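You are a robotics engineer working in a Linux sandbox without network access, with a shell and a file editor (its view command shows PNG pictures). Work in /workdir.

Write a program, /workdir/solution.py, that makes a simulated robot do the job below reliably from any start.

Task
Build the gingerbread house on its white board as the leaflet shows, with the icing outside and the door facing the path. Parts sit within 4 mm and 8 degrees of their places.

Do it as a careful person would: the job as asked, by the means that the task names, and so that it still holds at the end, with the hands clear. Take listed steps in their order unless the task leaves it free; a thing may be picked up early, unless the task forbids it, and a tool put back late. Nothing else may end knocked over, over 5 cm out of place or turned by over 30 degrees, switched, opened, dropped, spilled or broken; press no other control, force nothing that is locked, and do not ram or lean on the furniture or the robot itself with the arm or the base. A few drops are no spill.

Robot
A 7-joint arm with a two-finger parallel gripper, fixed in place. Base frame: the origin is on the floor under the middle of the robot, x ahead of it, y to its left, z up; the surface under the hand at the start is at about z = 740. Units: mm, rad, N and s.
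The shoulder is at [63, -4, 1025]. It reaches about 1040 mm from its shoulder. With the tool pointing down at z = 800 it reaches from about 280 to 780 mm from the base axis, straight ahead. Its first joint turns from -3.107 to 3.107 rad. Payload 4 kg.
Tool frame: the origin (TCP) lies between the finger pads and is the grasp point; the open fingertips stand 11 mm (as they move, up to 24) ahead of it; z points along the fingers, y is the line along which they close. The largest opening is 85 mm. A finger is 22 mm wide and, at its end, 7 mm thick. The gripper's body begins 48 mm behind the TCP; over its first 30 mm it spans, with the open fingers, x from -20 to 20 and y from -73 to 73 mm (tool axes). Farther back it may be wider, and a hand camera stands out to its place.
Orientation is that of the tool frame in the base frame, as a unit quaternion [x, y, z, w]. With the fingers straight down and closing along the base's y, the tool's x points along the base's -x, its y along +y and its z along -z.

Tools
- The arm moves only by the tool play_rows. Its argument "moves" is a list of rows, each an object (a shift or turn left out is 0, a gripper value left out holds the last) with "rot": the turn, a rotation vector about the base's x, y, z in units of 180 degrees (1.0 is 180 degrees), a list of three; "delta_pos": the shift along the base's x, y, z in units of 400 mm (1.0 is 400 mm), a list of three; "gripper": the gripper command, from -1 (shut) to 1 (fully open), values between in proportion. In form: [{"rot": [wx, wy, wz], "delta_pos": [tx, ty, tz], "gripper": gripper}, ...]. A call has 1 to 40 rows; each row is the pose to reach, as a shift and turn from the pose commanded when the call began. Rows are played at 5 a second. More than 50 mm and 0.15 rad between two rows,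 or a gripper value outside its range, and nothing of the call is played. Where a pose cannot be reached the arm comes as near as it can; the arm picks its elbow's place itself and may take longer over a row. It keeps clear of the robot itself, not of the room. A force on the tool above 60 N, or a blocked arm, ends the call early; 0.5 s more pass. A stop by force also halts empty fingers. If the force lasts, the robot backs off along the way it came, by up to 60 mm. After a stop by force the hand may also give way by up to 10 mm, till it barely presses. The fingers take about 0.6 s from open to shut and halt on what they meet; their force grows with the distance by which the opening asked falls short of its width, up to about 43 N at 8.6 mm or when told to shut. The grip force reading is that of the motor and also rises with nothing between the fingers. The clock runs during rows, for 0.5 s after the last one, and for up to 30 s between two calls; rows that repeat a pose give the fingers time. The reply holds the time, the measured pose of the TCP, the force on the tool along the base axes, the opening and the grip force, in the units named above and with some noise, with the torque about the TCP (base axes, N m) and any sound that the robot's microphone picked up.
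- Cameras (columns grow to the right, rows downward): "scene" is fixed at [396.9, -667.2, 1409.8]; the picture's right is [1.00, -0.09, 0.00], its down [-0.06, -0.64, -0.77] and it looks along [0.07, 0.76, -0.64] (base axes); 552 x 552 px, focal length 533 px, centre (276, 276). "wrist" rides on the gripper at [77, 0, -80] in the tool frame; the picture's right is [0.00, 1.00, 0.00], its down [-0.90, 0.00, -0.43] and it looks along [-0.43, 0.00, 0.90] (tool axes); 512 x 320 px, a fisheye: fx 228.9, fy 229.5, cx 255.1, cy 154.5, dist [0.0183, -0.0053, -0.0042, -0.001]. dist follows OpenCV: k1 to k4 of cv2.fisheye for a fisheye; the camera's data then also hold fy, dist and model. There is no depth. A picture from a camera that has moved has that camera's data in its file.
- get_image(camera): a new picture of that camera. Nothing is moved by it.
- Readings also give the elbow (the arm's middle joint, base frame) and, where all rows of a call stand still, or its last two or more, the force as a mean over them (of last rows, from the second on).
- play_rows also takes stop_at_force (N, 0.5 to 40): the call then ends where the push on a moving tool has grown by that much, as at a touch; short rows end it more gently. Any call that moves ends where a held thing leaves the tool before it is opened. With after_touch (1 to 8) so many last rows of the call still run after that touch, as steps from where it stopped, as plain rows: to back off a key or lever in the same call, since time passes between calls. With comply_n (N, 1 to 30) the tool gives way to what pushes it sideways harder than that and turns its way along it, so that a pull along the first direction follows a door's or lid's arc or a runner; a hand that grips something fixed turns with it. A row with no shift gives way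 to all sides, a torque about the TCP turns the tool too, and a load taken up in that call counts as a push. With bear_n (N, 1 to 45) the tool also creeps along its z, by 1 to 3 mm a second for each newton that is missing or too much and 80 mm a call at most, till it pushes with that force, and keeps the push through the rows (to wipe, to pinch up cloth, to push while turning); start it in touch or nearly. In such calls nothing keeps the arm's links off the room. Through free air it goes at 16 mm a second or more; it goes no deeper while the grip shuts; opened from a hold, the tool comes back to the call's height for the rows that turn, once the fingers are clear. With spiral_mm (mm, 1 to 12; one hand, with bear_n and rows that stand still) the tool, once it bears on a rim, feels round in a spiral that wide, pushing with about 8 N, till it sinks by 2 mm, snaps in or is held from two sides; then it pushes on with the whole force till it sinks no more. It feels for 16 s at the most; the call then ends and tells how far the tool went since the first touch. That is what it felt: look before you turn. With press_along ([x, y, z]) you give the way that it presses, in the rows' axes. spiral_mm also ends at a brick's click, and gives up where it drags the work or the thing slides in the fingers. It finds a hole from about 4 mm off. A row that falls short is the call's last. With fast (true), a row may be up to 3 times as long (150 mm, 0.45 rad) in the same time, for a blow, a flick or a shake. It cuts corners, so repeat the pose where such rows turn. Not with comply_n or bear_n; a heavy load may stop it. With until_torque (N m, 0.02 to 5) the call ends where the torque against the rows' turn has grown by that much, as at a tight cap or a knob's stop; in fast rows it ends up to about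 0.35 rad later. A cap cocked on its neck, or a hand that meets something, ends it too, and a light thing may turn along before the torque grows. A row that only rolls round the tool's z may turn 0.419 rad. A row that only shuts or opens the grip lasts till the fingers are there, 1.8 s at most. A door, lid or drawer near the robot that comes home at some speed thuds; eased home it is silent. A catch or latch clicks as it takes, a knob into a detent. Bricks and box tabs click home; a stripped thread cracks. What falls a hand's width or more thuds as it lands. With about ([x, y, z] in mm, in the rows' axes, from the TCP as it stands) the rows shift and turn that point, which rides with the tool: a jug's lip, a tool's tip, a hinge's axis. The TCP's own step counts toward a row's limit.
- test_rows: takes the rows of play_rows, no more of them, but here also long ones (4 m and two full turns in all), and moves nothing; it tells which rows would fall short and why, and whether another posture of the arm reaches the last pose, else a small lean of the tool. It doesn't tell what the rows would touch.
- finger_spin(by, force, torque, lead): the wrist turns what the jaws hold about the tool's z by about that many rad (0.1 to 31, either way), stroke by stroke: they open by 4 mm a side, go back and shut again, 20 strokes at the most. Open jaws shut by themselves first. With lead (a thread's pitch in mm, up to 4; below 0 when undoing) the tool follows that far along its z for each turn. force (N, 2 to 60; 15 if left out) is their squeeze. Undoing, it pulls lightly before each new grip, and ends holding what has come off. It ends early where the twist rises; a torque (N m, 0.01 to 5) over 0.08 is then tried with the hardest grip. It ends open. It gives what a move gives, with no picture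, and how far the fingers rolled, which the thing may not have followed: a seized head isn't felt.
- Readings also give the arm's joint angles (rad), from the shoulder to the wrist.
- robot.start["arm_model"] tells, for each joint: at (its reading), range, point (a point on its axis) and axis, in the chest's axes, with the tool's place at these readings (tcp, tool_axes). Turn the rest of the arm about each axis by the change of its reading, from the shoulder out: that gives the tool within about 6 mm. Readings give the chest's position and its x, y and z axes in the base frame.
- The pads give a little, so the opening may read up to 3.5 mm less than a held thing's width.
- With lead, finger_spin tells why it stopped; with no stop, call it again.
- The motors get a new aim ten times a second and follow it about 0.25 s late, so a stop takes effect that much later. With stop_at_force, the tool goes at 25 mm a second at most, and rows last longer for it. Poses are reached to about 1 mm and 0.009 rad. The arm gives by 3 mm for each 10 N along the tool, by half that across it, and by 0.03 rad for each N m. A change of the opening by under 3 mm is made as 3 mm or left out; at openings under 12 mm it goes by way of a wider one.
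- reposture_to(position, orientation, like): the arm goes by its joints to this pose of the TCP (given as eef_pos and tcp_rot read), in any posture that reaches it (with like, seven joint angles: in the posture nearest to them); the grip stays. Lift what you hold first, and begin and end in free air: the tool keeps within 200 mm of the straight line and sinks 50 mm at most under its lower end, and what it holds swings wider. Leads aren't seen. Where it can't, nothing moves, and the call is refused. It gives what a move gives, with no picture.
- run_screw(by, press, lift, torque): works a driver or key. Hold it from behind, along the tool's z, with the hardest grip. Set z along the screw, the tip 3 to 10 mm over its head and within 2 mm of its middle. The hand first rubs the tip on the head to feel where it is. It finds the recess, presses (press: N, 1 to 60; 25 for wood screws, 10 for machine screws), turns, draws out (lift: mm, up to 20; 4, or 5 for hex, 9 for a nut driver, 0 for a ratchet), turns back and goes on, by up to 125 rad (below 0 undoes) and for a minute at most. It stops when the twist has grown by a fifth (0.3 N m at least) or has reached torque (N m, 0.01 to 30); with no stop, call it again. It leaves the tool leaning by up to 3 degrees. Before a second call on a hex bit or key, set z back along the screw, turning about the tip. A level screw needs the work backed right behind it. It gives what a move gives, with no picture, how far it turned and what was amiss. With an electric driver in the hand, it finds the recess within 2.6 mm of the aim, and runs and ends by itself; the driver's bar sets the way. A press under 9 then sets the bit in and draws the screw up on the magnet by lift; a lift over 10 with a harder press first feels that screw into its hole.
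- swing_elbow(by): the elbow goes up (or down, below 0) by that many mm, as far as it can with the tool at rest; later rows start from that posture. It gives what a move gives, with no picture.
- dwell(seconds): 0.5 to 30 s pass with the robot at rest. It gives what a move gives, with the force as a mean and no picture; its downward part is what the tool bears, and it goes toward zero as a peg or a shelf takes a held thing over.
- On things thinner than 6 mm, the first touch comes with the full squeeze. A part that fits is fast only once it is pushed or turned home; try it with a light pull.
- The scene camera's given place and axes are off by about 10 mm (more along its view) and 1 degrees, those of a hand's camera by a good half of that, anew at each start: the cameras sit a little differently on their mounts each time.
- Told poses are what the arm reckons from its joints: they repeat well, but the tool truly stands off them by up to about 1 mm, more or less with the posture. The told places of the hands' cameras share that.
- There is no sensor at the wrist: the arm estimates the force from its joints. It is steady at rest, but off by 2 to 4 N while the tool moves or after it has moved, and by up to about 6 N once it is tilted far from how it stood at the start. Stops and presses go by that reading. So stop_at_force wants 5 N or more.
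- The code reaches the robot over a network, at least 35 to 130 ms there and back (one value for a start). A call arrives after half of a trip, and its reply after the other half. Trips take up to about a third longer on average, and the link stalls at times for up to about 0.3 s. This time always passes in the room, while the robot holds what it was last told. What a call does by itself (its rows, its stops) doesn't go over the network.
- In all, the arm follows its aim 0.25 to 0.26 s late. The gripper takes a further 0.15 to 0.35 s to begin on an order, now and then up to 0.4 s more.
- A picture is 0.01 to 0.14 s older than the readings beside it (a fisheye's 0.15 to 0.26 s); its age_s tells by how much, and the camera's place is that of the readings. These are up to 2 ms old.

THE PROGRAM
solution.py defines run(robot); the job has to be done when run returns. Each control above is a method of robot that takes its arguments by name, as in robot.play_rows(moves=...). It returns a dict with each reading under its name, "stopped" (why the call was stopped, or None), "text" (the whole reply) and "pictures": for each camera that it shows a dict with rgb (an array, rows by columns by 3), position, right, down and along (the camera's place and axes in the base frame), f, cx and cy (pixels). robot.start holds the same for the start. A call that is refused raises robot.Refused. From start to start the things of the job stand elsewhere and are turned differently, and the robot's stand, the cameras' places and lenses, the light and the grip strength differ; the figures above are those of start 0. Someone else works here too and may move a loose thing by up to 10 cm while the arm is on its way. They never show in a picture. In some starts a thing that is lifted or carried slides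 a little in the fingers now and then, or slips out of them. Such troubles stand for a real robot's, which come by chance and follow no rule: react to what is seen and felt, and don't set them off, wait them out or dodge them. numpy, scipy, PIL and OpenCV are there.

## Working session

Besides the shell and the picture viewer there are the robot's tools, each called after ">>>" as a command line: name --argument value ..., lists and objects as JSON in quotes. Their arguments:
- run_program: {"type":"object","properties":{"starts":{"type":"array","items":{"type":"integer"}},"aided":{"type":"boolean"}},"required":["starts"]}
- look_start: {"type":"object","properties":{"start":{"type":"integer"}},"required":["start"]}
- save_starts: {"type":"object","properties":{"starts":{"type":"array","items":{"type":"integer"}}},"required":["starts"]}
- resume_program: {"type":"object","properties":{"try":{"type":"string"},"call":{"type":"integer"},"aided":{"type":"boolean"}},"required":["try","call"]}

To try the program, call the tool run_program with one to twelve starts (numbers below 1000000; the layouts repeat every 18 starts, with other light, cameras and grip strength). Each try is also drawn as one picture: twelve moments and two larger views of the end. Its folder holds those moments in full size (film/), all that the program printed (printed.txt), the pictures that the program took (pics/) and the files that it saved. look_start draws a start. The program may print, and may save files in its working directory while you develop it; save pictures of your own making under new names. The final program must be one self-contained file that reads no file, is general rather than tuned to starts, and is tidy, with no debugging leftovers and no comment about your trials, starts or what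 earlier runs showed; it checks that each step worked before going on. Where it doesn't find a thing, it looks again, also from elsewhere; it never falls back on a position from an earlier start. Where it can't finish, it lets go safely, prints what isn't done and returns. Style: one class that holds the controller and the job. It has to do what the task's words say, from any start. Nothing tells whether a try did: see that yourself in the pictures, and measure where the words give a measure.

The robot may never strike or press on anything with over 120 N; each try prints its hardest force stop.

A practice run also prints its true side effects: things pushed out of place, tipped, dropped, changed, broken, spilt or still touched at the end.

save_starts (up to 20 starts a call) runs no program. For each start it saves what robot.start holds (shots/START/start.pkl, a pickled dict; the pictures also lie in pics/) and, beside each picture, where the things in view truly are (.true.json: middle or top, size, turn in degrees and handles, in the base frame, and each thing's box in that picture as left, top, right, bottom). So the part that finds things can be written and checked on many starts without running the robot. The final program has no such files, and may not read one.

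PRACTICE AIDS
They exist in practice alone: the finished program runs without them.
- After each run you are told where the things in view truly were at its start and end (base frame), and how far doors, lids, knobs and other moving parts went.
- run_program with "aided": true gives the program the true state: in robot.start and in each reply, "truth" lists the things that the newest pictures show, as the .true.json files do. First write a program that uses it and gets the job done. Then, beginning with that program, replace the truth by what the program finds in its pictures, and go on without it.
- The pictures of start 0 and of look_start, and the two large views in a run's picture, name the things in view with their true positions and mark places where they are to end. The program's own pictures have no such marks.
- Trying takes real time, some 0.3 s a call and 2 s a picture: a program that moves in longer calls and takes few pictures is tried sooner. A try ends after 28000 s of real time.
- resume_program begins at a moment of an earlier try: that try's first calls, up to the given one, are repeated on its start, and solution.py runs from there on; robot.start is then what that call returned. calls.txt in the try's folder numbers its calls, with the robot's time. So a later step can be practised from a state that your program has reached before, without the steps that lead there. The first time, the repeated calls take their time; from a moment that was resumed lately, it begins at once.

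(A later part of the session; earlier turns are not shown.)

View /workdir/runs/002_start14/pics/000_scene.png

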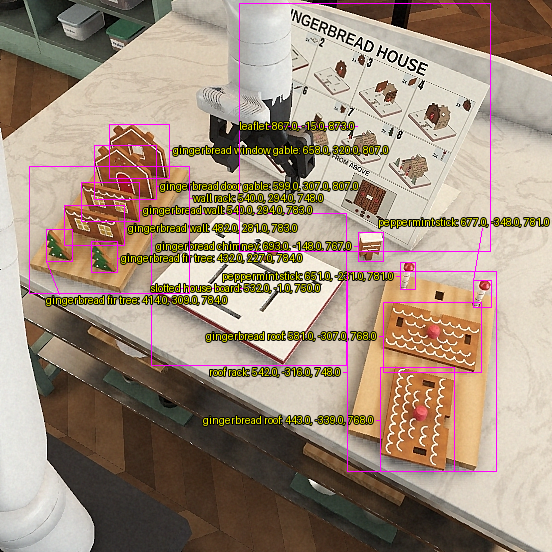

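```bash
cd /workdir; grep -o '{"name": "[a-z ]*leaflet[^}]*}' shots/14/pics/*.true.json; python3 -c "
import pickle,cv2
s=pickle.load(open('shots/14/start.pkl','rb'))
cv2.imwrite('v/a.png',cv2.resize(s['pictures']['wrist']['rgb'][...,::-1],None,fx=3,fy=3,interpolation=cv2.INTER_CUBIC))
for i in range(18):
    s=pickle.load(open(f'shots/{i}/start.pkl','rb'))
    p=s['pictures']['wrist']
    print(i,s['joint angles'],[round(float(x),1) for x in p['position']-s['eef_pos']],p['along'],p['right'],p['f'],p['cx'],p['cy'],p['dist'])
"
```

```text
shots/14/pics/000_scene.true.json:{"name": "leaflet", "centre": [867.0, -15.0, 873.0], "size": [420.0, 193.0, 265.0], "yaw": -98.0, "tilt": 0, "foot_top_z": [740.0, 1005.0], "box": [239, 3, 490, 251]}
shots/14/pics/000_wrist.true.json:{"name": "leaflet", "centre": [867.0, -15.0, 873.0], "size": [420.0, 193.0, 265.0], "yaw": -98.0, "tilt": 0, "foot_top_z": [740.0, 1005.0], "box": [99, 203, 376, 366]}
0 [0.639, 0.405, -0.145, 1.525, 0.061, 1.216, 2.349] [-76.9, 0.7, 79.9] [ 0.4301  0.     -0.9028] [7.e-04 1.e+00 4.e-04] 228.9 255.1 154.5 [ 0.0183 -0.0053 -0.0042 -0.001 ]
1 [0.068, 0.215, 0.351, 1.518, -0.077, 1.421, -2.862] [-77.5, -0.5, 79.8] [ 4.321e-01 -2.000e-04 -9.018e-01] [0.0069 1.     0.003 ] 228.9 255.1 154.5 [ 0.0183 -0.0053 -0.0042 -0.001 ]
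2 [1.059, 0.305, -0.042, 1.536, 0.014, 1.3, 2.039] [-76.5, 0.3, 79.4] [ 4.331e-01 -5.000e-04 -9.014e-01] [ 0.0011  1.     -0.    ] 228.9 255.1 154.5 [ 0.0183 -0.0053 -0.0042 -0.001 ]
3 [-0.789, 0.67, -1.6, 1.471, 0.675, 1.665, 2.396] [-77.2, -0.4, 79.4] [ 4.324e-01 -3.000e-04 -9.018e-01] [ 4.e-04  1.e+00 -2.e-04] 228.9 255.1 154.5 [ 0.0183 -0.0053 -0.0042 -0.001 ]
4 [0.593, 0.452, -0.101, 1.232, 0.045, 1.459, 2.452] [-76.5, -0.1, 79.9] [ 4.325e-01 -4.000e-04 -9.017e-01] [ 4.e-04  1.e+00 -2.e-04] 228.9 255.1 154.5 [ 0.0183 -0.0053 -0.0042 -0.001 ]
5 [-0.461, 0.442, -0.953, 1.578, 0.37, 1.311, 2.599] [-77.2, -0.3, 79.7] [ 0.4337 -0.0013 -0.9011] [ 1.2e-03  1.0e+00 -9.0e-04] 228.9 255.1 154.5 [ 0.0183 -0.0053 -0.0042 -0.001 ]
6 [-0.182, 0.241, 0.534, 1.459, -0.122, 1.477, -2.426] [-76.7, 0.5, 79.8] [ 4.293e-01 -9.000e-04 -9.031e-01] [ 8.e-04  1.e+00 -6.e-04] 228.9 255.1 154.5 [ 0.0183 -0.0053 -0.0042 -0.001 ]
7 [0.161, 0.424, 0.75, 1.564, -0.3, 1.271, -2.508] [-76.5, 0.7, 79.8] [ 4.321e-01 -1.000e-04 -9.018e-01] [-1.e-04  1.e+00 -1.e-04] 228.9 255.1 154.5 [ 0.0183 -0.0053 -0.0042 -0.001 ]
8 [-0.11, 0.496, 0.632, 1.379, -0.291, 1.36, -2.398] [-76.7, -0.7, 79.6] [ 0.4305  0.001  -0.9026] [2.0e-04 1.0e+00 1.1e-03] 228.9 255.1 154.5 [ 0.0183 -0.0053 -0.0042 -0.001 ]
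9 [0.691, 0.456, -0.009, 1.262, 0.003, 1.424, 2.445] [-76.3, -0.5, 79.9] [ 0.4303  0.0017 -0.9027] [-2.8e-03  1.0e+00  6.0e-04] 228.9 255.1 154.5 [ 0.0183 -0.0053 -0.0042 -0.001 ]
10 [-0.415, 0.628, -0.946, 1.407, 0.51, 1.363, 2.599] [-77.6, 0.6, 80.1] [ 4.299e-01  1.000e-04 -9.029e-01] [4.e-04 1.e+00 3.e-04] 228.9 255.1 154.5 [ 0.0183 -0.0053 -0.0042 -0.001 ]
11 [-0.464, 0.532, -0.932, 1.557, 0.438, 1.276, 2.611] [-76.5, -0.3, 79.9] [ 0.4299  0.0023 -0.9029] [-5.0e-04  1.0e+00  2.3e-03] 228.9 255.1 154.5 [ 0.0183 -0.0053 -0.0042 -0.001 ]
12 [0.03, 0.26, -0.517, 1.452, 0.129, 1.464, 2.597] [-77.2, -0.4, 79.6] [ 4.306e-01  8.000e-04 -9.026e-01] [-2.e-04  1.e+00  9.e-04] 228.9 255.1 154.5 [ 0.0183 -0.0053 -0.0042 -0.001 ]
13 [-0.63, 0.419, -1.292, 1.571, 0.405, 1.457, 2.457] [-76.3, 0.0, 80.0] [ 0.4306  0.0022 -0.9026] [-0.0029  1.      0.0011] 228.9 255.1 154.5 [ 0.0183 -0.0053 -0.0042 -0.001 ]
14 [0.426, 0.52, 0.768, 1.45, -0.365, 1.316, -2.775] [-76.3, 0.3, 80.0] [ 4.310e-01  3.000e-04 -9.023e-01] [2.e-04 1.e+00 4.e-04] 228.9 255.1 154.5 [ 0.0183 -0.0053 -0.0042 -0.001 ]
15 [-0.349, 0.281, -0.983, 1.545, 0.236, 1.442, 2.494] [-76.9, -0.4, 79.7] [ 0.4323 -0.0023 -0.9017] [ 0.0015  1.     -0.0018] 228.9 255.1 154.5 [ 0.0183 -0.0053 -0.0042 -0.001 ]
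16 [-0.127, 0.445, -0.77, 1.47, 0.307, 1.356, 2.478] [-77.0, -0.5, 80.1] [ 4.262e-01  8.000e-04 -9.047e-01] [0.0015 1.     0.0016] 228.9 255.1 154.5 [ 0.0183 -0.0053 -0.0042 -0.001 ]
17 [0.108, 0.492, 0.726, 1.358, -0.323, 1.41, -2.532] [-77.8, -0.2, 79.8] [ 4.318e-01 -1.000e-04 -9.020e-01] [0.0029 1.     0.0012] 228.9 255.1 154.5 [ 0.0183 -0.0053 -0.0042 -0.001 ]
```

View /workdir/v/a.png

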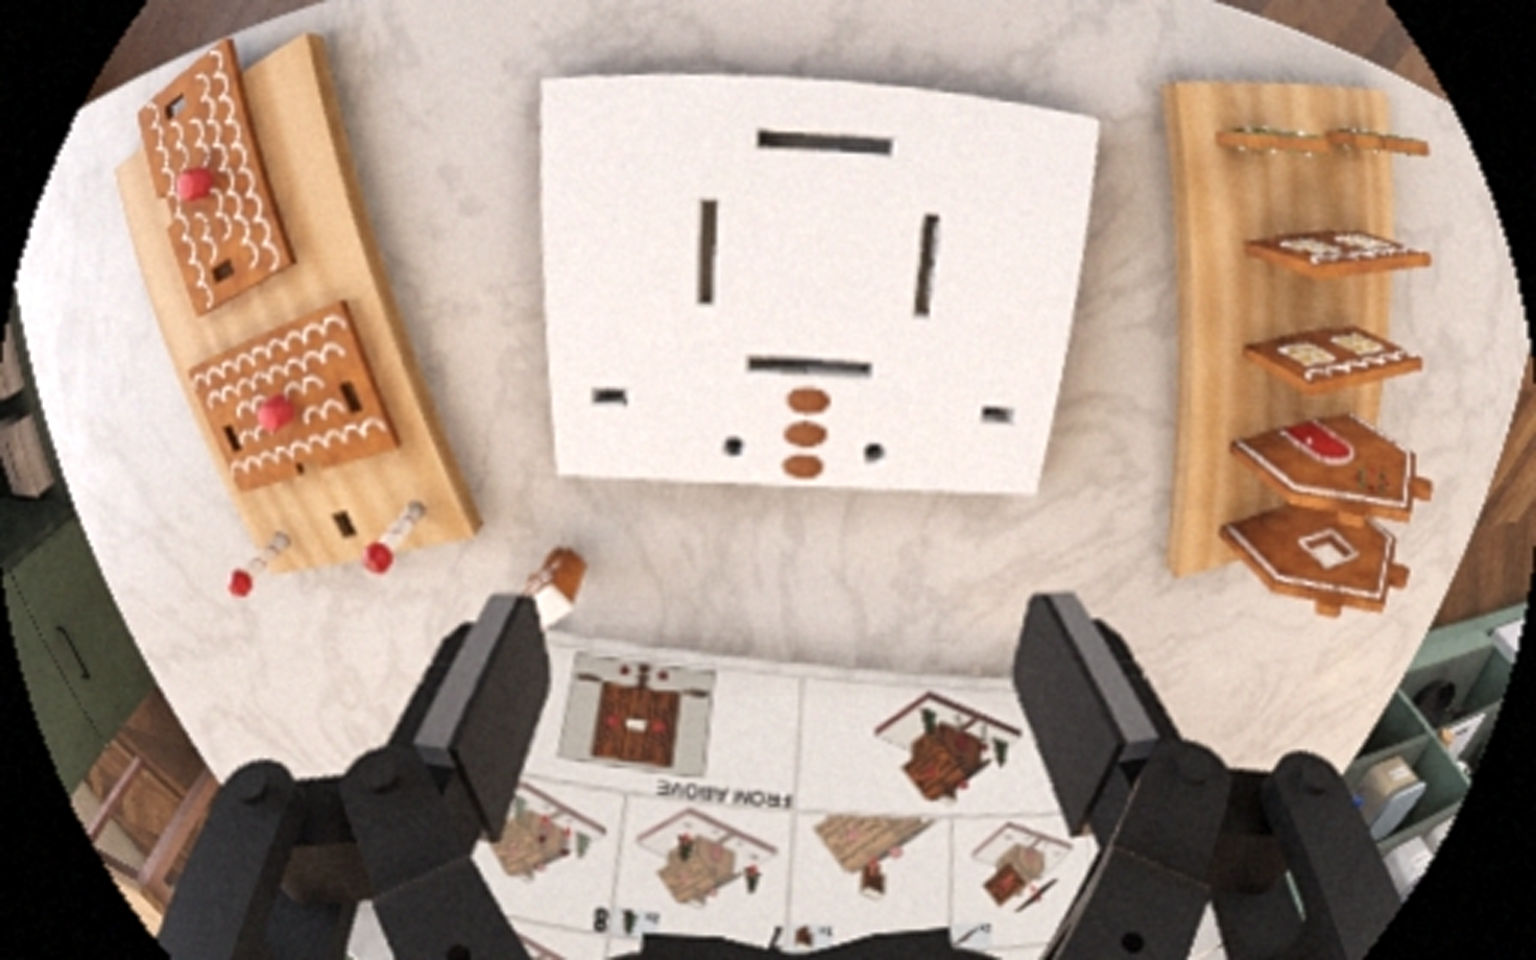

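```bash
cd /workdir; cat > solution.py <<'EOF'
import numpy as np, pickle
from scipy.spatial.transform import Rotation as Ro
def Rz(a): return Ro.from_euler('z',a,degrees=True).as_matrix()
def Ry(a): return Ro.from_euler('y',a,degrees=True).as_matrix()
def Rx(a): return Ro.from_euler('x',a,degrees=True).as_matrix()
DOWN=np.diag([-1.,1,-1])
CAM=np.array([77.,0,-80]); AL=np.array([-0.431,0,0.902])
class C:
    def __init__(s,robot):
        s.r=robot; s.last=robot.start
        s.p=np.array(s.last['eef_pos']); s.R=Ro.from_quat(s.last['tcp_rot']).as_matrix(); s.g=1.0; s.log=[]
    def go(s,p,R,g=None,step=40,**kw):
        p=np.array(p,float)
        if g is not None: s.g=g
        w=Ro.from_matrix(R@s.R.T).as_rotvec(); d=p-s.p
        n=int(max(np.linalg.norm(d)/step,np.linalg.norm(w)/0.13))+1
        rows=[dict(rot=list(w*k/n/np.pi),delta_pos=list(d*k/n/400),gripper=s.g) for k in list(range(1,n+1))+[n]]
        s.last=s.r.play_rows(moves=rows,**kw)
        s.p,s.R=p,R
        e=np.array(s.last['eef_pos'])-p
        print('go',p.round(1),'err',e.round(1),np.round(Ro.from_matrix(Ro.from_quat(s.last['tcp_rot']).as_matrix()@R.T).as_rotvec(),4),s.last['stopped'],s.last['clock'],s.last['joint angles'],s.last['force'])
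    def pic(s,tag,cam='wrist'):
        o=s.r.get_image(camera=cam); s.log.append((tag,o)); return o
    def view(s,tag,target,dist,R):
        s.go(np.array(target)-R@AL*dist-R@CAM,R); return s.pic(tag)
def run(robot):
    c=C(robot)
    T={t['name']:t for t in robot.start['truth']}
    L=T['leaflet']; yaw=L['yaw']+90
    Q=Rz(yaw); o=np.array(L['centre'])+Q@np.array([-96.5,0,-133])
    up=Q@np.array([0.454,0,0.891]); left=Q@np.array([0,1.,0])
    R=Q@Ry(-37.5)@DOWN
    c.go(c.p+[-60,0,40],R)
    print(c.last['text'],c.last.keys())
    for v,us in [(225,[150,50,-50,-150]),(140,[-150,-50,50,150]),(60,[100,-100])]:
        for u in us:
            c.view(f'L{v}_{u}',o+up*v+left*u,140,R)
    print(c.log[-1][1]['text'],c.log[-1][1].keys())
    c.go(c.p+[-60,0,150],R)
    c.go([520,0,1000],DOWN)
    pickle.dump(c.log,open('log.pkl','wb'))
EOF
```

```text
(no output)
```

>>> run_program --starts '[14]' --aided true

```text
start 14: the program ran to its end; ended at 27 s after 23 calls; force stops 0; side effects: none; picture: runs/003_start14/film.png
truly, at the start (base frame, mm): slotted house board middle [532.0, -1.0, 750.0], turned 87.0 degrees; gingerbread window gable middle [658.0, 320.0, 807.0], turned -78.0 degrees; gingerbread door gable middle [599.0, 307.0, 807.0], turned -78.0 degrees; gingerbread wall middle [540.0, 294.0, 783.0], turned -78.0 degrees; gingerbread roof middle [581.0, -307.0, 768.0], turned -78.0 degrees; gingerbread fir tree middle [414.0, 309.0, 784.0], turned -78.0 degrees; peppermint stick middle [651.0, -231.0, 781.0], turned -78.0 degrees; gingerbread wall middle [482.0, 281.0, 783.0], turned -78.0 degrees; gingerbread roof middle [443.0, -339.0, 768.0], turned -166.0 degrees; gingerbread fir tree middle [432.0, 227.0, 784.0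], turned -78.0 degrees; peppermint stick middle [677.0, -348.0, 781.0], turned -78.0 degrees; gingerbread chimney middle [693.0, -148.0, 767.0], turned -53.0 degrees; leaflet middle [867.0, -15.0, 873.0], turned -98.0 degrees; roof rack middle [542.0, -316.0, 748.0], turned -78.0 degrees; wall rack middle [540.0, 294.0, 748.0], turned -78.0 degrees
truly, at the end (base frame, mm): slotted house board middle [532.0, -1.0, 750.0], turned 87.0 degrees; gingerbread window gable middle [658.0, 320.0, 807.0], turned -78.0 degrees; gingerbread door gable middle [599.0, 307.0, 807.0], turned -78.0 degrees; gingerbread wall middle [540.0, 294.0, 783.0], turned -78.0 degrees; gingerbread roof middle [581.0, -307.0, 768.0], turned -78.0 degrees; gingerbread fir tree middle [414.0, 309.0, 784.0], turned -78.0 degrees; peppermint stick middle [651.0, -231.0, 781.0], turned -78.0 degrees; gingerbread wall middle [482.0, 281.0, 783.0], turned -78.0 degrees; gingerbread roof middle [443.0, -339.0, 768.0], turned -166.0 degrees; gingerbread fir tree middle [432.0, 227.0, 784.0], turned -78.0 degrees; peppermint stick middle [677.0, -348.0, 781.0], turned -78.0 degrees; gingerbread chimney middle [693.0, -148.0, 767.0], turned -53.0 degrees; leaflet middle [867.0, -15.0, 873.0], turned -98.0 degrees; wall rack middle [540.0, 294.0, 748.0], turned -78.0 degrees; roof rack middle [542.0, -316.0, 748.0], turned -78.0 degrees
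ef_pos: [483.2, -22.2, 1037.3]
tcp_rot: [0.068, 0.944, -0.022, 0.321]
force: [-0.1, -1.4, -0.4]
ft_torque: [0.52, -0.18, 0.21]
finger_gap: 85.0
gripper_force: 0.1
joint angles: [2.065, 0.194, 2.288, 2.213, -0.428, 0.426, -2.766]
elbow: [34.1, 82.9, 1437.1]
joints allow a turn about the tool's z of: [1.047, -6.283]
chest position: [0.0, 0.1, 1024.6]
chest axes: [[1.0, 0.0, 0.0], [0.0, 1.0, 0.0], [0.0, 0.0, 1.0]] dict_keys(['stopped', 'text', 'clock', 'eef_pos', 'tcp_rot', 'force', 'ft_torque', 'finger_gap', 'gripper_force', 'joint angles', 'elbow', "joints allow a turn about the tool's z of", 'chest position', 'chest axes', 'truth', 'pictures'])
go [878.7 134.8 987.3] err [-1.   0.4 -1. ] [0.0004 0.0034 0.0022] None 7.8 [0.616, 1.265, 1.696, 0.789, -1.484, 1.222, -3.067] [0.2, -1.6, 0.4]
go [864.7  35.8 987.3] err [-1.3  0.2  0.3] [0.004  0.0012 0.0036] None 9.2 [0.559, 1.223, 1.644, 0.99, -1.534, 1.203, -2.787] [-1.1, 0.5, 0.0]
go [850.8 -63.2 987.3] err [-1.5  0.3  0.2] [ 0.0012 -0.003   0.0048] None 10.7 [0.436, 1.194, 1.611, 1.08, -1.599, 1.22, -2.567] [-0.7, 0.2, 0.4]
go [ 836.9 -162.2  987.3] err [-1.8  0.6  0.3] [ 0.0012 -0.003   0.0048] None 12.2 [0.271, 1.166, 1.553, 1.079, -1.632, 1.243, -2.405] [0.7, 0.1, 0.5]
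go [ 798.7 -156.9  911.6] err [-1.3  1.1 -0.1] [ 0.0012 -0.003   0.0048] None 13.6 [0.365, 1.237, 1.518, 1.367, -1.759, 1.178, -2.18] [0.3, 0.0, 0.6]
go [812.6 -57.8 911.6] err [-1.5  0.8  0.2] [-0.0005 -0.0004  0.0042] None 15.0 [0.545, 1.257, 1.553, 1.368, -1.705, 1.124, -2.356] [0.9, -0.1, -0.3]
go [826.5  41.2 911.6] err [-2.   1.2  0. ] [-0.0005 -0.0004  0.0042] None 16.4 [0.688, 1.292, 1.587, 1.293, -1.632, 1.087, -2.59] [0.6, -0.1, -0.9]
go [840.4 140.2 911.6] err [-1.3 -0.3 -0.1] [ 0.0013 -0.0005  0.0049] None 18.6 [0.775, 1.335, 1.625, 1.133, -1.545, 1.082, -2.869] [-0.2, -0.5, 2.0]
go [797.5  95.7 840.3] err [-1.5  1.1 -0.5] [-0.0005 -0.0004  0.0042] None 20.8 [0.829, 1.393, 1.539, 1.433, -1.723, 0.99, -2.576] [0.5, -1.1, -0.2]
go [ 769.7 -102.3  840.3] err [-1.4  0.1  0.3] [ 0.0012 -0.003   0.0048] None 22.8 [0.517, 1.344, 1.504, 1.58, -1.908, 1.133, -2.084] [-1.5, 1.2, 0.0]
taken dict_keys(['stopped', 'text', 'taken', 'truth', 'pictures'])
go [ 709.7 -102.3  990.3] err [-1.2  1.1 -0. ] [ 0.0012 -0.003   0.0048] None 24.6 [0.602, 1.087, 1.707, 1.648, -1.627, 1.29, -2.121] [-0.1, 0.8, 0.2]
go [ 520.    0. 1000.] err [-0.9  0.3  0.5] [ 0.    -0.004  0.004] None 26.5 [0.78, 0.974, 1.78, 1.543, -0.97, 1.756, -2.251] [1.1, -0.5, 1.2]
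```

```bash
cd /workdir; ls runs/003_start14 runs/003_start14/pics; cat runs/003_start14/calls.txt | head; python3 -c "
import pickle,cv2,numpy as np
L=pickle.load(open('runs/003_start14/log.pkl','rb'))
ims=[cv2.resize(o['pictures']['wrist']['rgb'][::-1,::-1,::-1][40:300,126:386],None,fx=2,fy=2,interpolation=cv2.INTER_CUBIC) for t,o in L]
cv2.imwrite('v/a.png',np.vstack([np.hstack(ims[:4]),np.hstack(ims[4:8][::-1]),np.hstack(ims[8:]*2)]))
"
```

```text
runs/003_start14:
calls.txt
film
film.png
log.pkl
pics
printed.txt
solution.py

runs/003_start14/pics:
000_scene.json
000_scene.png
000_wrist.json
000_wrist.png
004_wrist.json
004_wrist.png
006_wrist.json
006_wrist.png
008_wrist.json
008_wrist.png
010_wrist.json
010_wrist.png
013_wrist.json
013_wrist.png
015_wrist.json
015_wrist.png
017_wrist.json
017_wrist.png
019_wrist.json
019_wrist.png
022_wrist.json
022_wrist.png
024_wrist.json
024_wrist.png
1 3.0 s play_rows
2 7.8 s play_rows
3 7.9 s get_image
4 9.2 s play_rows
5 9.3 s get_image
6 10.7 s play_rows
7 10.7 s get_image
8 12.2 s play_rows
9 12.3 s get_image
10 13.6 s play_rows
```

View /workdir/v/a.png

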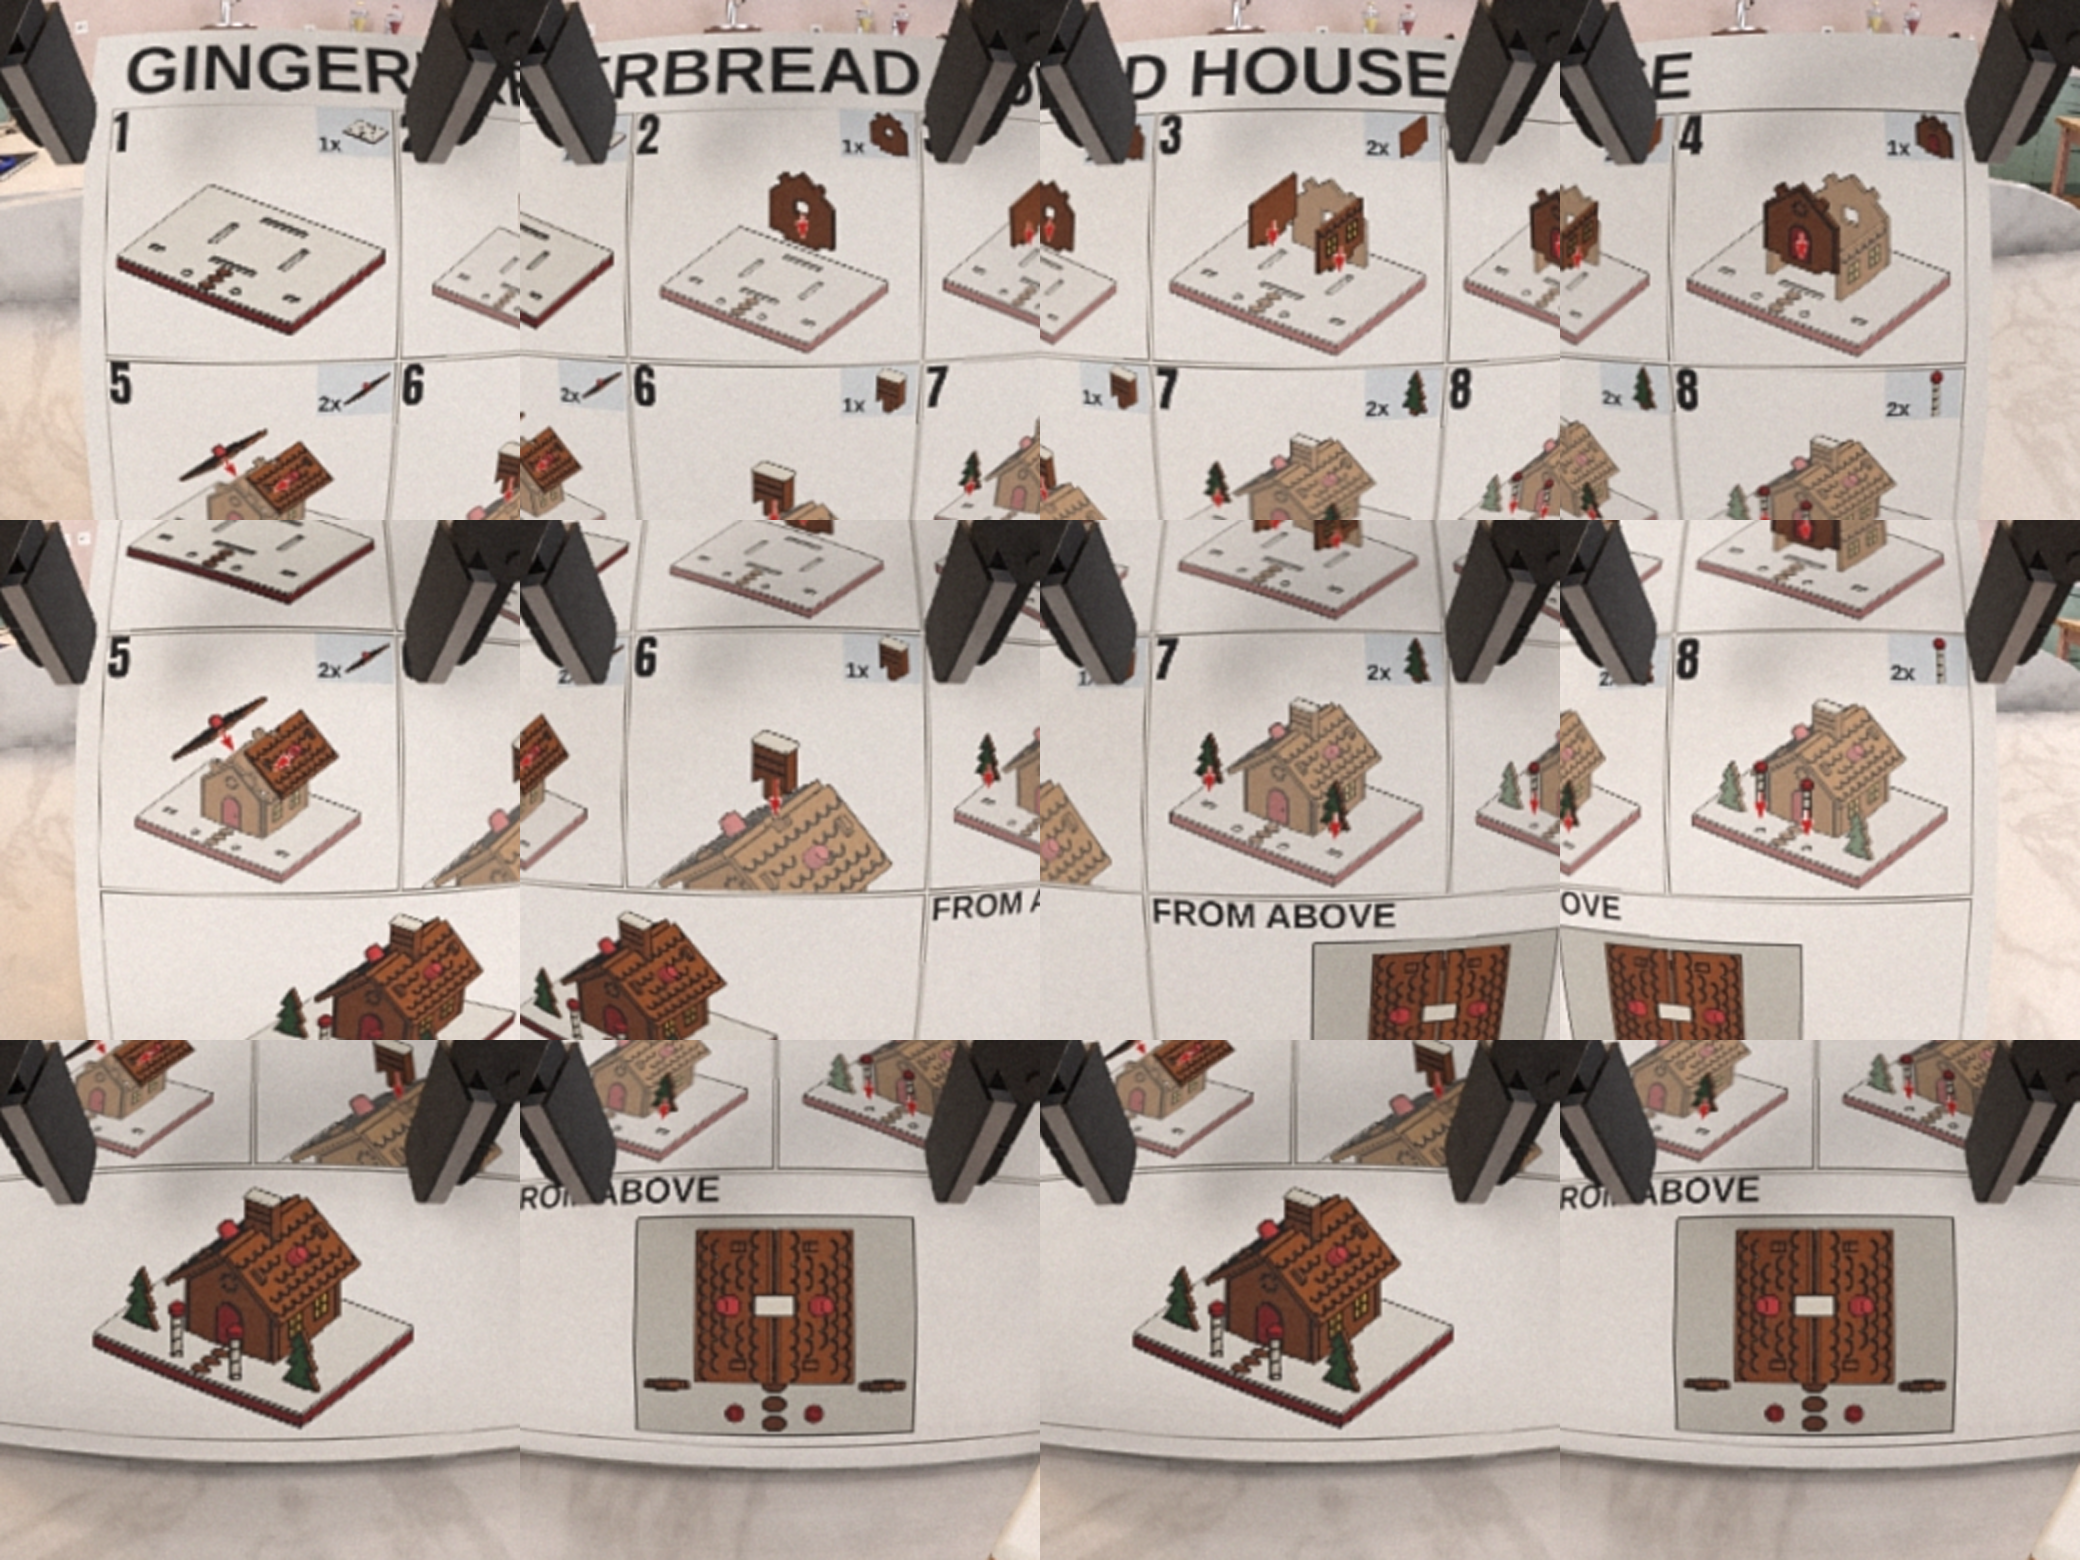

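```bash
cd /workdir; cat > explib.py <<'EOF'
import numpy as np, pickle
from scipy.spatial.transform import Rotation as Ro
def Rz(a): return Ro.from_euler('z',a,degrees=True).as_matrix()
def Ry(a): return Ro.from_euler('y',a,degrees=True).as_matrix()
def Rx(a): return Ro.from_euler('x',a,degrees=True).as_matrix()
DOWN=np.diag([-1.,1,-1])
CAM=np.array([77.,0,-80]); AL=np.array([-0.431,0,0.902])
class C:
    def __init__(s,robot):
        s.r=robot; s.last=robot.start
        s.p=np.array(s.last['eef_pos']); s.R=Ro.from_quat(s.last['tcp_rot']).as_matrix(); s.g=1.0; s.log=[]
        s.m=robot.start.get('arm_model')
    def fk(s,q):
        m=s.m; R=np.eye(3); t=np.array([0,0,1024.7]); ax=[];pt=[]
        for i in range(7):
            a=np.array(m['axis'][i]);a/=np.linalg.norm(a);p=np.array(m['point'][i])
            ax.append(R@a);pt.append(R@p+t)
            Q=Ro.from_rotvec(a*(q[i]-m['at'][i])).as_matrix()
            t=t+R@(p-Q@p);R=R@Q
        return R@np.array(m['tcp'])+t,R@np.array(m['tool_axes']).T,np.array(ax),np.array(pt)
    def ik(s,p,R):
        from scipy.optimize import least_squares
        lo,hi=np.array(s.m['range']).T
        best=None
        for j7 in (-2.5,0,2.5):
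            az=-np.arctan2(p[1],p[0]-60)
            def f(q):
                pp,RR,_,_=s.fk(q)
                return np.r_[pp-p,300*Ro.from_matrix(RR@R.T).as_rotvec(),0.3*q[2],0.5*np.maximum(0,abs(q[6])-2.7)*10]
            r=least_squares(f,[-az*np.sign(s.m['axis'][0][2]),0.6,0,1.3,0,1.2,j7],bounds=(lo+0.05,hi-0.05))
            if best is None or r.cost<best.cost: best=r
        return best.x,np.abs(best.fun[:6]).max()
    def rep(s,p,R):
        p=np.array(p,float); q,e=s.ik(p,R)
        t0=s.last['clock']
        s.last=s.r.reposture_to(position=list(p),orientation=list(Ro.from_matrix(R).as_quat()),like=list(q))
        s.p,s.R=p,R
        print('rep',q.round(3),round(e,2),end=' '); s.say()
    def say(s):
        e=np.array(s.last['eef_pos'])-s.p
        print(s.p.round(1),'err',e.round(1),np.round(Ro.from_matrix(Ro.from_quat(s.last['tcp_rot']).as_matrix()@s.R.T).as_rotvec(),4),s.last['stopped'],s.last['clock'],s.last['joint angles'],s.last['force'],s.last['finger_gap'],s.last['gripper_force'],'fk',(s.fk(s.last['joint angles'])[0]-s.last['eef_pos']).round(1))
    def go(s,p,R=None,g=None,step=40,hold=1,**kw):
        p=np.array(p,float)
        if R is None: R=s.R
        if g is not None: s.g=g
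        w=Ro.from_matrix(R@s.R.T).as_rotvec(); d=p-s.p
        n=int(max(np.linalg.norm(d)/step,np.linalg.norm(w)/0.13))+1
        rows=[dict(rot=list(w*k/n/np.pi),delta_pos=list(d*k/n/400),gripper=s.g) for k in list(range(1,n+1))+[n]*hold]
        s.last=s.r.play_rows(moves=rows,**kw)
        s.p,s.R=p,R
        print('go',end=' '); s.say()
    def pic(s,tag,cam='wrist'):
        o=s.r.get_image(camera=cam); s.log.append((tag,o,s.last)); return o
    def vp(s,target,dist,R): return np.array(target)-R@AL*dist-R@CAM
    def view(s,tag,target,dist,R):
        s.go(s.vp(target,dist,R),R,hold=2); return s.pic(tag)
    def save(s): pickle.dump(s.log,open('log.pkl','wb'))
EOF
cat explib.py > solution.py; cat >> solution.py <<'EOF'
def run(robot):
    c=C(robot)
    T={}
    for t in robot.start['truth']: T.setdefault(t['name'].replace('gingerbread ',''),[]).append(t)
    B=np.array(T['slotted house board'][0]['centre'])+[0,0,10]
    def look(az,el): # camera looks toward azimuth az, el from vertical, camera on the far side
        return Rz(az)@Ry(-(el-25.5))@DOWN
    try:
        R=look(90,10); c.rep(c.vp(B,260,R),R); c.pic('B0')
        for k,(az,el,d,off) in enumerate([(90,0,170,(0,0)),(135,20,200,(0,0)),(180,0,170,(0,0)),(180,25,240,(0,0)),(225,20,200,(0,0)),(270,0,170,(0,0)),(270,35,200,(0,0))]):
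            c.view(f'B{k+1}',B+[*off,0],d,look(az,el))
        for k,off in enumerate([(-60,0),(-10,50),(-10,-50),(40,0),(80,0),(55,90),(55,-90)]):
            c.view(f'Bc{k}',B+[*off,0],135,look(180,0))
        # small corrections
        for d in [(0.5,0,0),(0.5,0,0),(-0.5,0,0),(-0.5,0,0),(0,0.5,0),(0,0.5,0),(0,-1,0),(0,0,1),(0,0,-1)]:
            c.go(c.p+d)
        c.go(c.p+[0,0,100])
        for i,t in enumerate(T['roof']):
            P=np.array(t['centre'])+[0,0,-5]
            c.go(c.vp(P,220,look(180,0)),look(180,0))
            c.view(f'R{i}a',P,140,look(180,0))
            c.view(f'R{i}b',P,170,look(120,45))
        P=np.array(T['chimney'][0]['centre'])
        c.view('C0',P+[0,0,28],140,look(120,0))
        c.view('C1',P,170,look(120,45))
        c.go(c.p+[0,0,100])
        R=look(37,60); c.go(c.vp(P,250,R),R)
        c.view('C2',P,150,R)
        c.view('C3',P,150,look(37,75))
        P=np.array(T['peppermint stick'][0]['centre'])
        c.go(c.p+[0,0,100])
        c.view('S0',P,150,look(20,60))
        c.go(c.p+[0,0,150])
        c.pic('scene','scene')
    finally:
        c.save()
EOF
```

```text
(no output)
```

>>> run_program --starts '[14]' --aided true

```text
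start 14: the program ran to its end; ended at 74 s after 65 calls; force stops 0; side effects: none; picture: runs/004_start14/film.png
truly, at the start (base frame, mm): slotted house board middle [532.0, -1.0, 750.0], turned 87.0 degrees; gingerbread window gable middle [658.0, 320.0, 807.0], turned -78.0 degrees; gingerbread door gable middle [599.0, 307.0, 807.0], turned -78.0 degrees; gingerbread wall middle [540.0, 294.0, 783.0], turned -78.0 degrees; gingerbread roof middle [581.0, -307.0, 768.0], turned -78.0 degrees; gingerbread fir tree middle [414.0, 309.0, 784.0], turned -78.0 degrees; peppermint stick middle [651.0, -231.0, 781.0], turned -78.0 degrees; gingerbread wall middle [482.0, 281.0, 783.0], turned -78.0 degrees; gingerbread roof middle [443.0, -339.0, 768.0], turned -166.0 degrees; gingerbread fir tree middle [432.0, 227.0, 784.0], turned -78.0 degrees; peppermint stick middle [677.0, -348.0, 781.0], turned -78.0 degrees; gingerbread chimney middle [693.0, -148.0, 767.0], turned -53.0 degrees; leaflet middle [867.0, -15.0, 873.0], turned -98.0 degrees; roof rack middle [542.0, -316.0, 748.0], turned -78.0 degrees; wall rack middle [540.0, 294.0, 748.0], turned -78.0 degrees
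truly, at the end (base frame, mm): slotted house board middle [586.0, 43.0, 750.0], turned 86.0 degrees; gingerbread window gable middle [658.0, 320.0, 807.0], turned -78.0 degrees; gingerbread door gable middle [599.0, 307.0, 807.0], turned -78.0 degrees; gingerbread wall middle [540.0, 294.0, 783.0], turned -78.0 degrees; gingerbread roof middle [610.0, -301.0, 768.0], turned -67.0 degrees; gingerbread fir tree middle [414.0, 309.0, 784.0], turned -78.0 degrees; peppermint stick middle [694.0, -182.0, 781.0], turned -73.0 degrees; gingerbread wall middle [482.0, 281.0, 783.0], turned -78.0 degrees; gingerbread roof middle [496.0, -325.0, 768.0], turned -158.0 degrees; gingerbread fir tree middle [432.0, 227.0, 784.0], turned -78.0 degrees; peppermint stick middle [739.0, -297.0, 781.0], turned -69.0 degrees; gingerbread chimney middle [697.0, -141.0, 767.0], turned -4.0 degrees; roof rack middle [598.0, -285.0, 748.0], turned -70.0 degrees; leaflet middle [867.0, -15.0, 873.0], turned -98.0 degrees
0007  0.0004] None 46.0 [-1.185, 0.913, -0.764, 1.759, 0.819, 0.384, 0.028] [-2.7, -0.6, 1.3] 85.0 0.0 fk [-0.  -0.  -0.2]
go [ 591.5 -325.2  833.4] err [-0.4 -0.3  0.3] [ 0.0025 -0.0001 -0.0039] None 49.1 [-0.7, 1.306, -0.538, 0.363, 0.339, 1.813, -0.552] [-1.1, 1.0, -0.5] 85.0 0.0 fk [ 0.  -0.   0.3]
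go [ 408.1 -339.   877.6] err [ 0.1 -0.1  0.4] [0.002  0.0012 0.0004] None 52.1 [-1.684, 0.768, -1.059, 1.92, 0.635, 0.545, 0.367] [0.4, -0.1, 0.9] 85.0 0.0 fk [-0.5 -0.1 -0.3]
go [ 408.  -339.   797.6] err [-0.2  0.2 -0.1] [0.0039 0.0012 0.0009] None 53.4 [-1.55, 0.855, -0.822, 1.984, 0.759, 0.312, 0.302] [0.9, -0.2, -0.1] 85.0 0.1 fk [ 0.1 -1.1  0.2]
go [ 453.5 -357.2  833.4] err [0.2 0.7 0. ] [-0.0042 -0.0019  0.0047] None 56.5 [-0.991, 1.026, -0.494, 1.044, 0.291, 1.466, -0.471] [-1.3, 1.6, 0.1] 85.0 0.0 fk [ 0.3  0.4 -0.2]
go [ 675.5 -117.7  829.6] err [-0.1  0.   0.1] [ 0.0001 -0.0024 -0.0026] None 59.2 [-0.08, 0.829, -0.131, 1.443, 0.724, 0.771, -1.553] [-0.5, -0.2, -0.8] 85.0 0.1 fk [ 1.  -0.2  0.7]
go [ 703.5 -166.2  837.4] err [-2.8  2.9 -0.6] [-0.04   -0.0249 -0.0034] None 62.0 [-0.356, 1.396, -0.464, 0.089, 0.253, 1.88, -0.775] [-0.8, 0.7, -0.2] 85.0 0.1 fk [-0.2 -0.1  0.4]
go [ 703.5 -166.2  937.4] err [ -3.6   3.5 -83.6] [-0.0419 -0.0284 -0.0038] None 62.9 [-0.342, 1.398, -0.459, 0.024, 0.253, 1.934, -0.77] [-0.5, 1.0, -1.3] 85.0 0.0 fk [ 0.2 -0.  -0.4]
go [ 606.9 -212.8  869.5] err [ -4.    2.7 -84. ] [-0.0286  0.0391 -0.0001] None 66.3 [-0.937, 0.944, -0.503, 1.595, -0.262, 0.524, -1.62] [-0.5, 1.0, 1.3] 85.0 0.2 fk [0.4 0.7 0.4]
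go [ 676.1 -160.7  819.6] err [  5.3  -9.5 -57.5] [-0.0809 -0.0092 -0.0214] None 67.8 [-0.74, 1.016, -0.447, 1.501, -0.291, 0.394, -1.693] [-1.9, -8.7, 32.5] 83.6 0.0 fk [ 0.2 -0.5 -1. ]
go [ 665.8 -168.5  812.3] err [ 12.   -1.9 -48.2] [-0.1146  0.0277 -0.0013] None 69.4 [-0.988, 1.164, -0.721, 1.557, -0.305, 0.309, -1.447] [9.8, 0.3, 48.4] 84.0 0.2 fk [ 0.2  0.1 -1. ]
go [ 665.8 -168.5  912.3] err [ -4.    3.3 -83.8] [-0.032   0.0344 -0.0052] None 70.8 [-1.054, 1.059, -0.777, 1.588, -0.312, 0.426, -1.538] [-1.1, -1.1, -1.0] 85.0 0.0 fk [ 0.6 -0.   0.5]
go [ 631.1 -238.2  833.6] err [  6.3   2.6 -60.7] [-0.0478  0.0145  0.0056] None 72.6 [-0.869, 0.948, -0.447, 1.637, -0.374, 0.276, -1.77] [2.4, 4.5, 32.2] 86.1 0.0 fk [ 0.6  0.5 -0.1]
go [ 631.1 -238.2  983.6] err [ -3.9   3.5 -83.8] [-0.0241  0.043  -0.0049] None 74.2 [-0.836, 0.695, -0.37, 1.571, -0.363, 0.592, -1.936] [-0.8, -0.6, -1.5] 85.0 0.0 fk [0.4 0.5 0.3]
```

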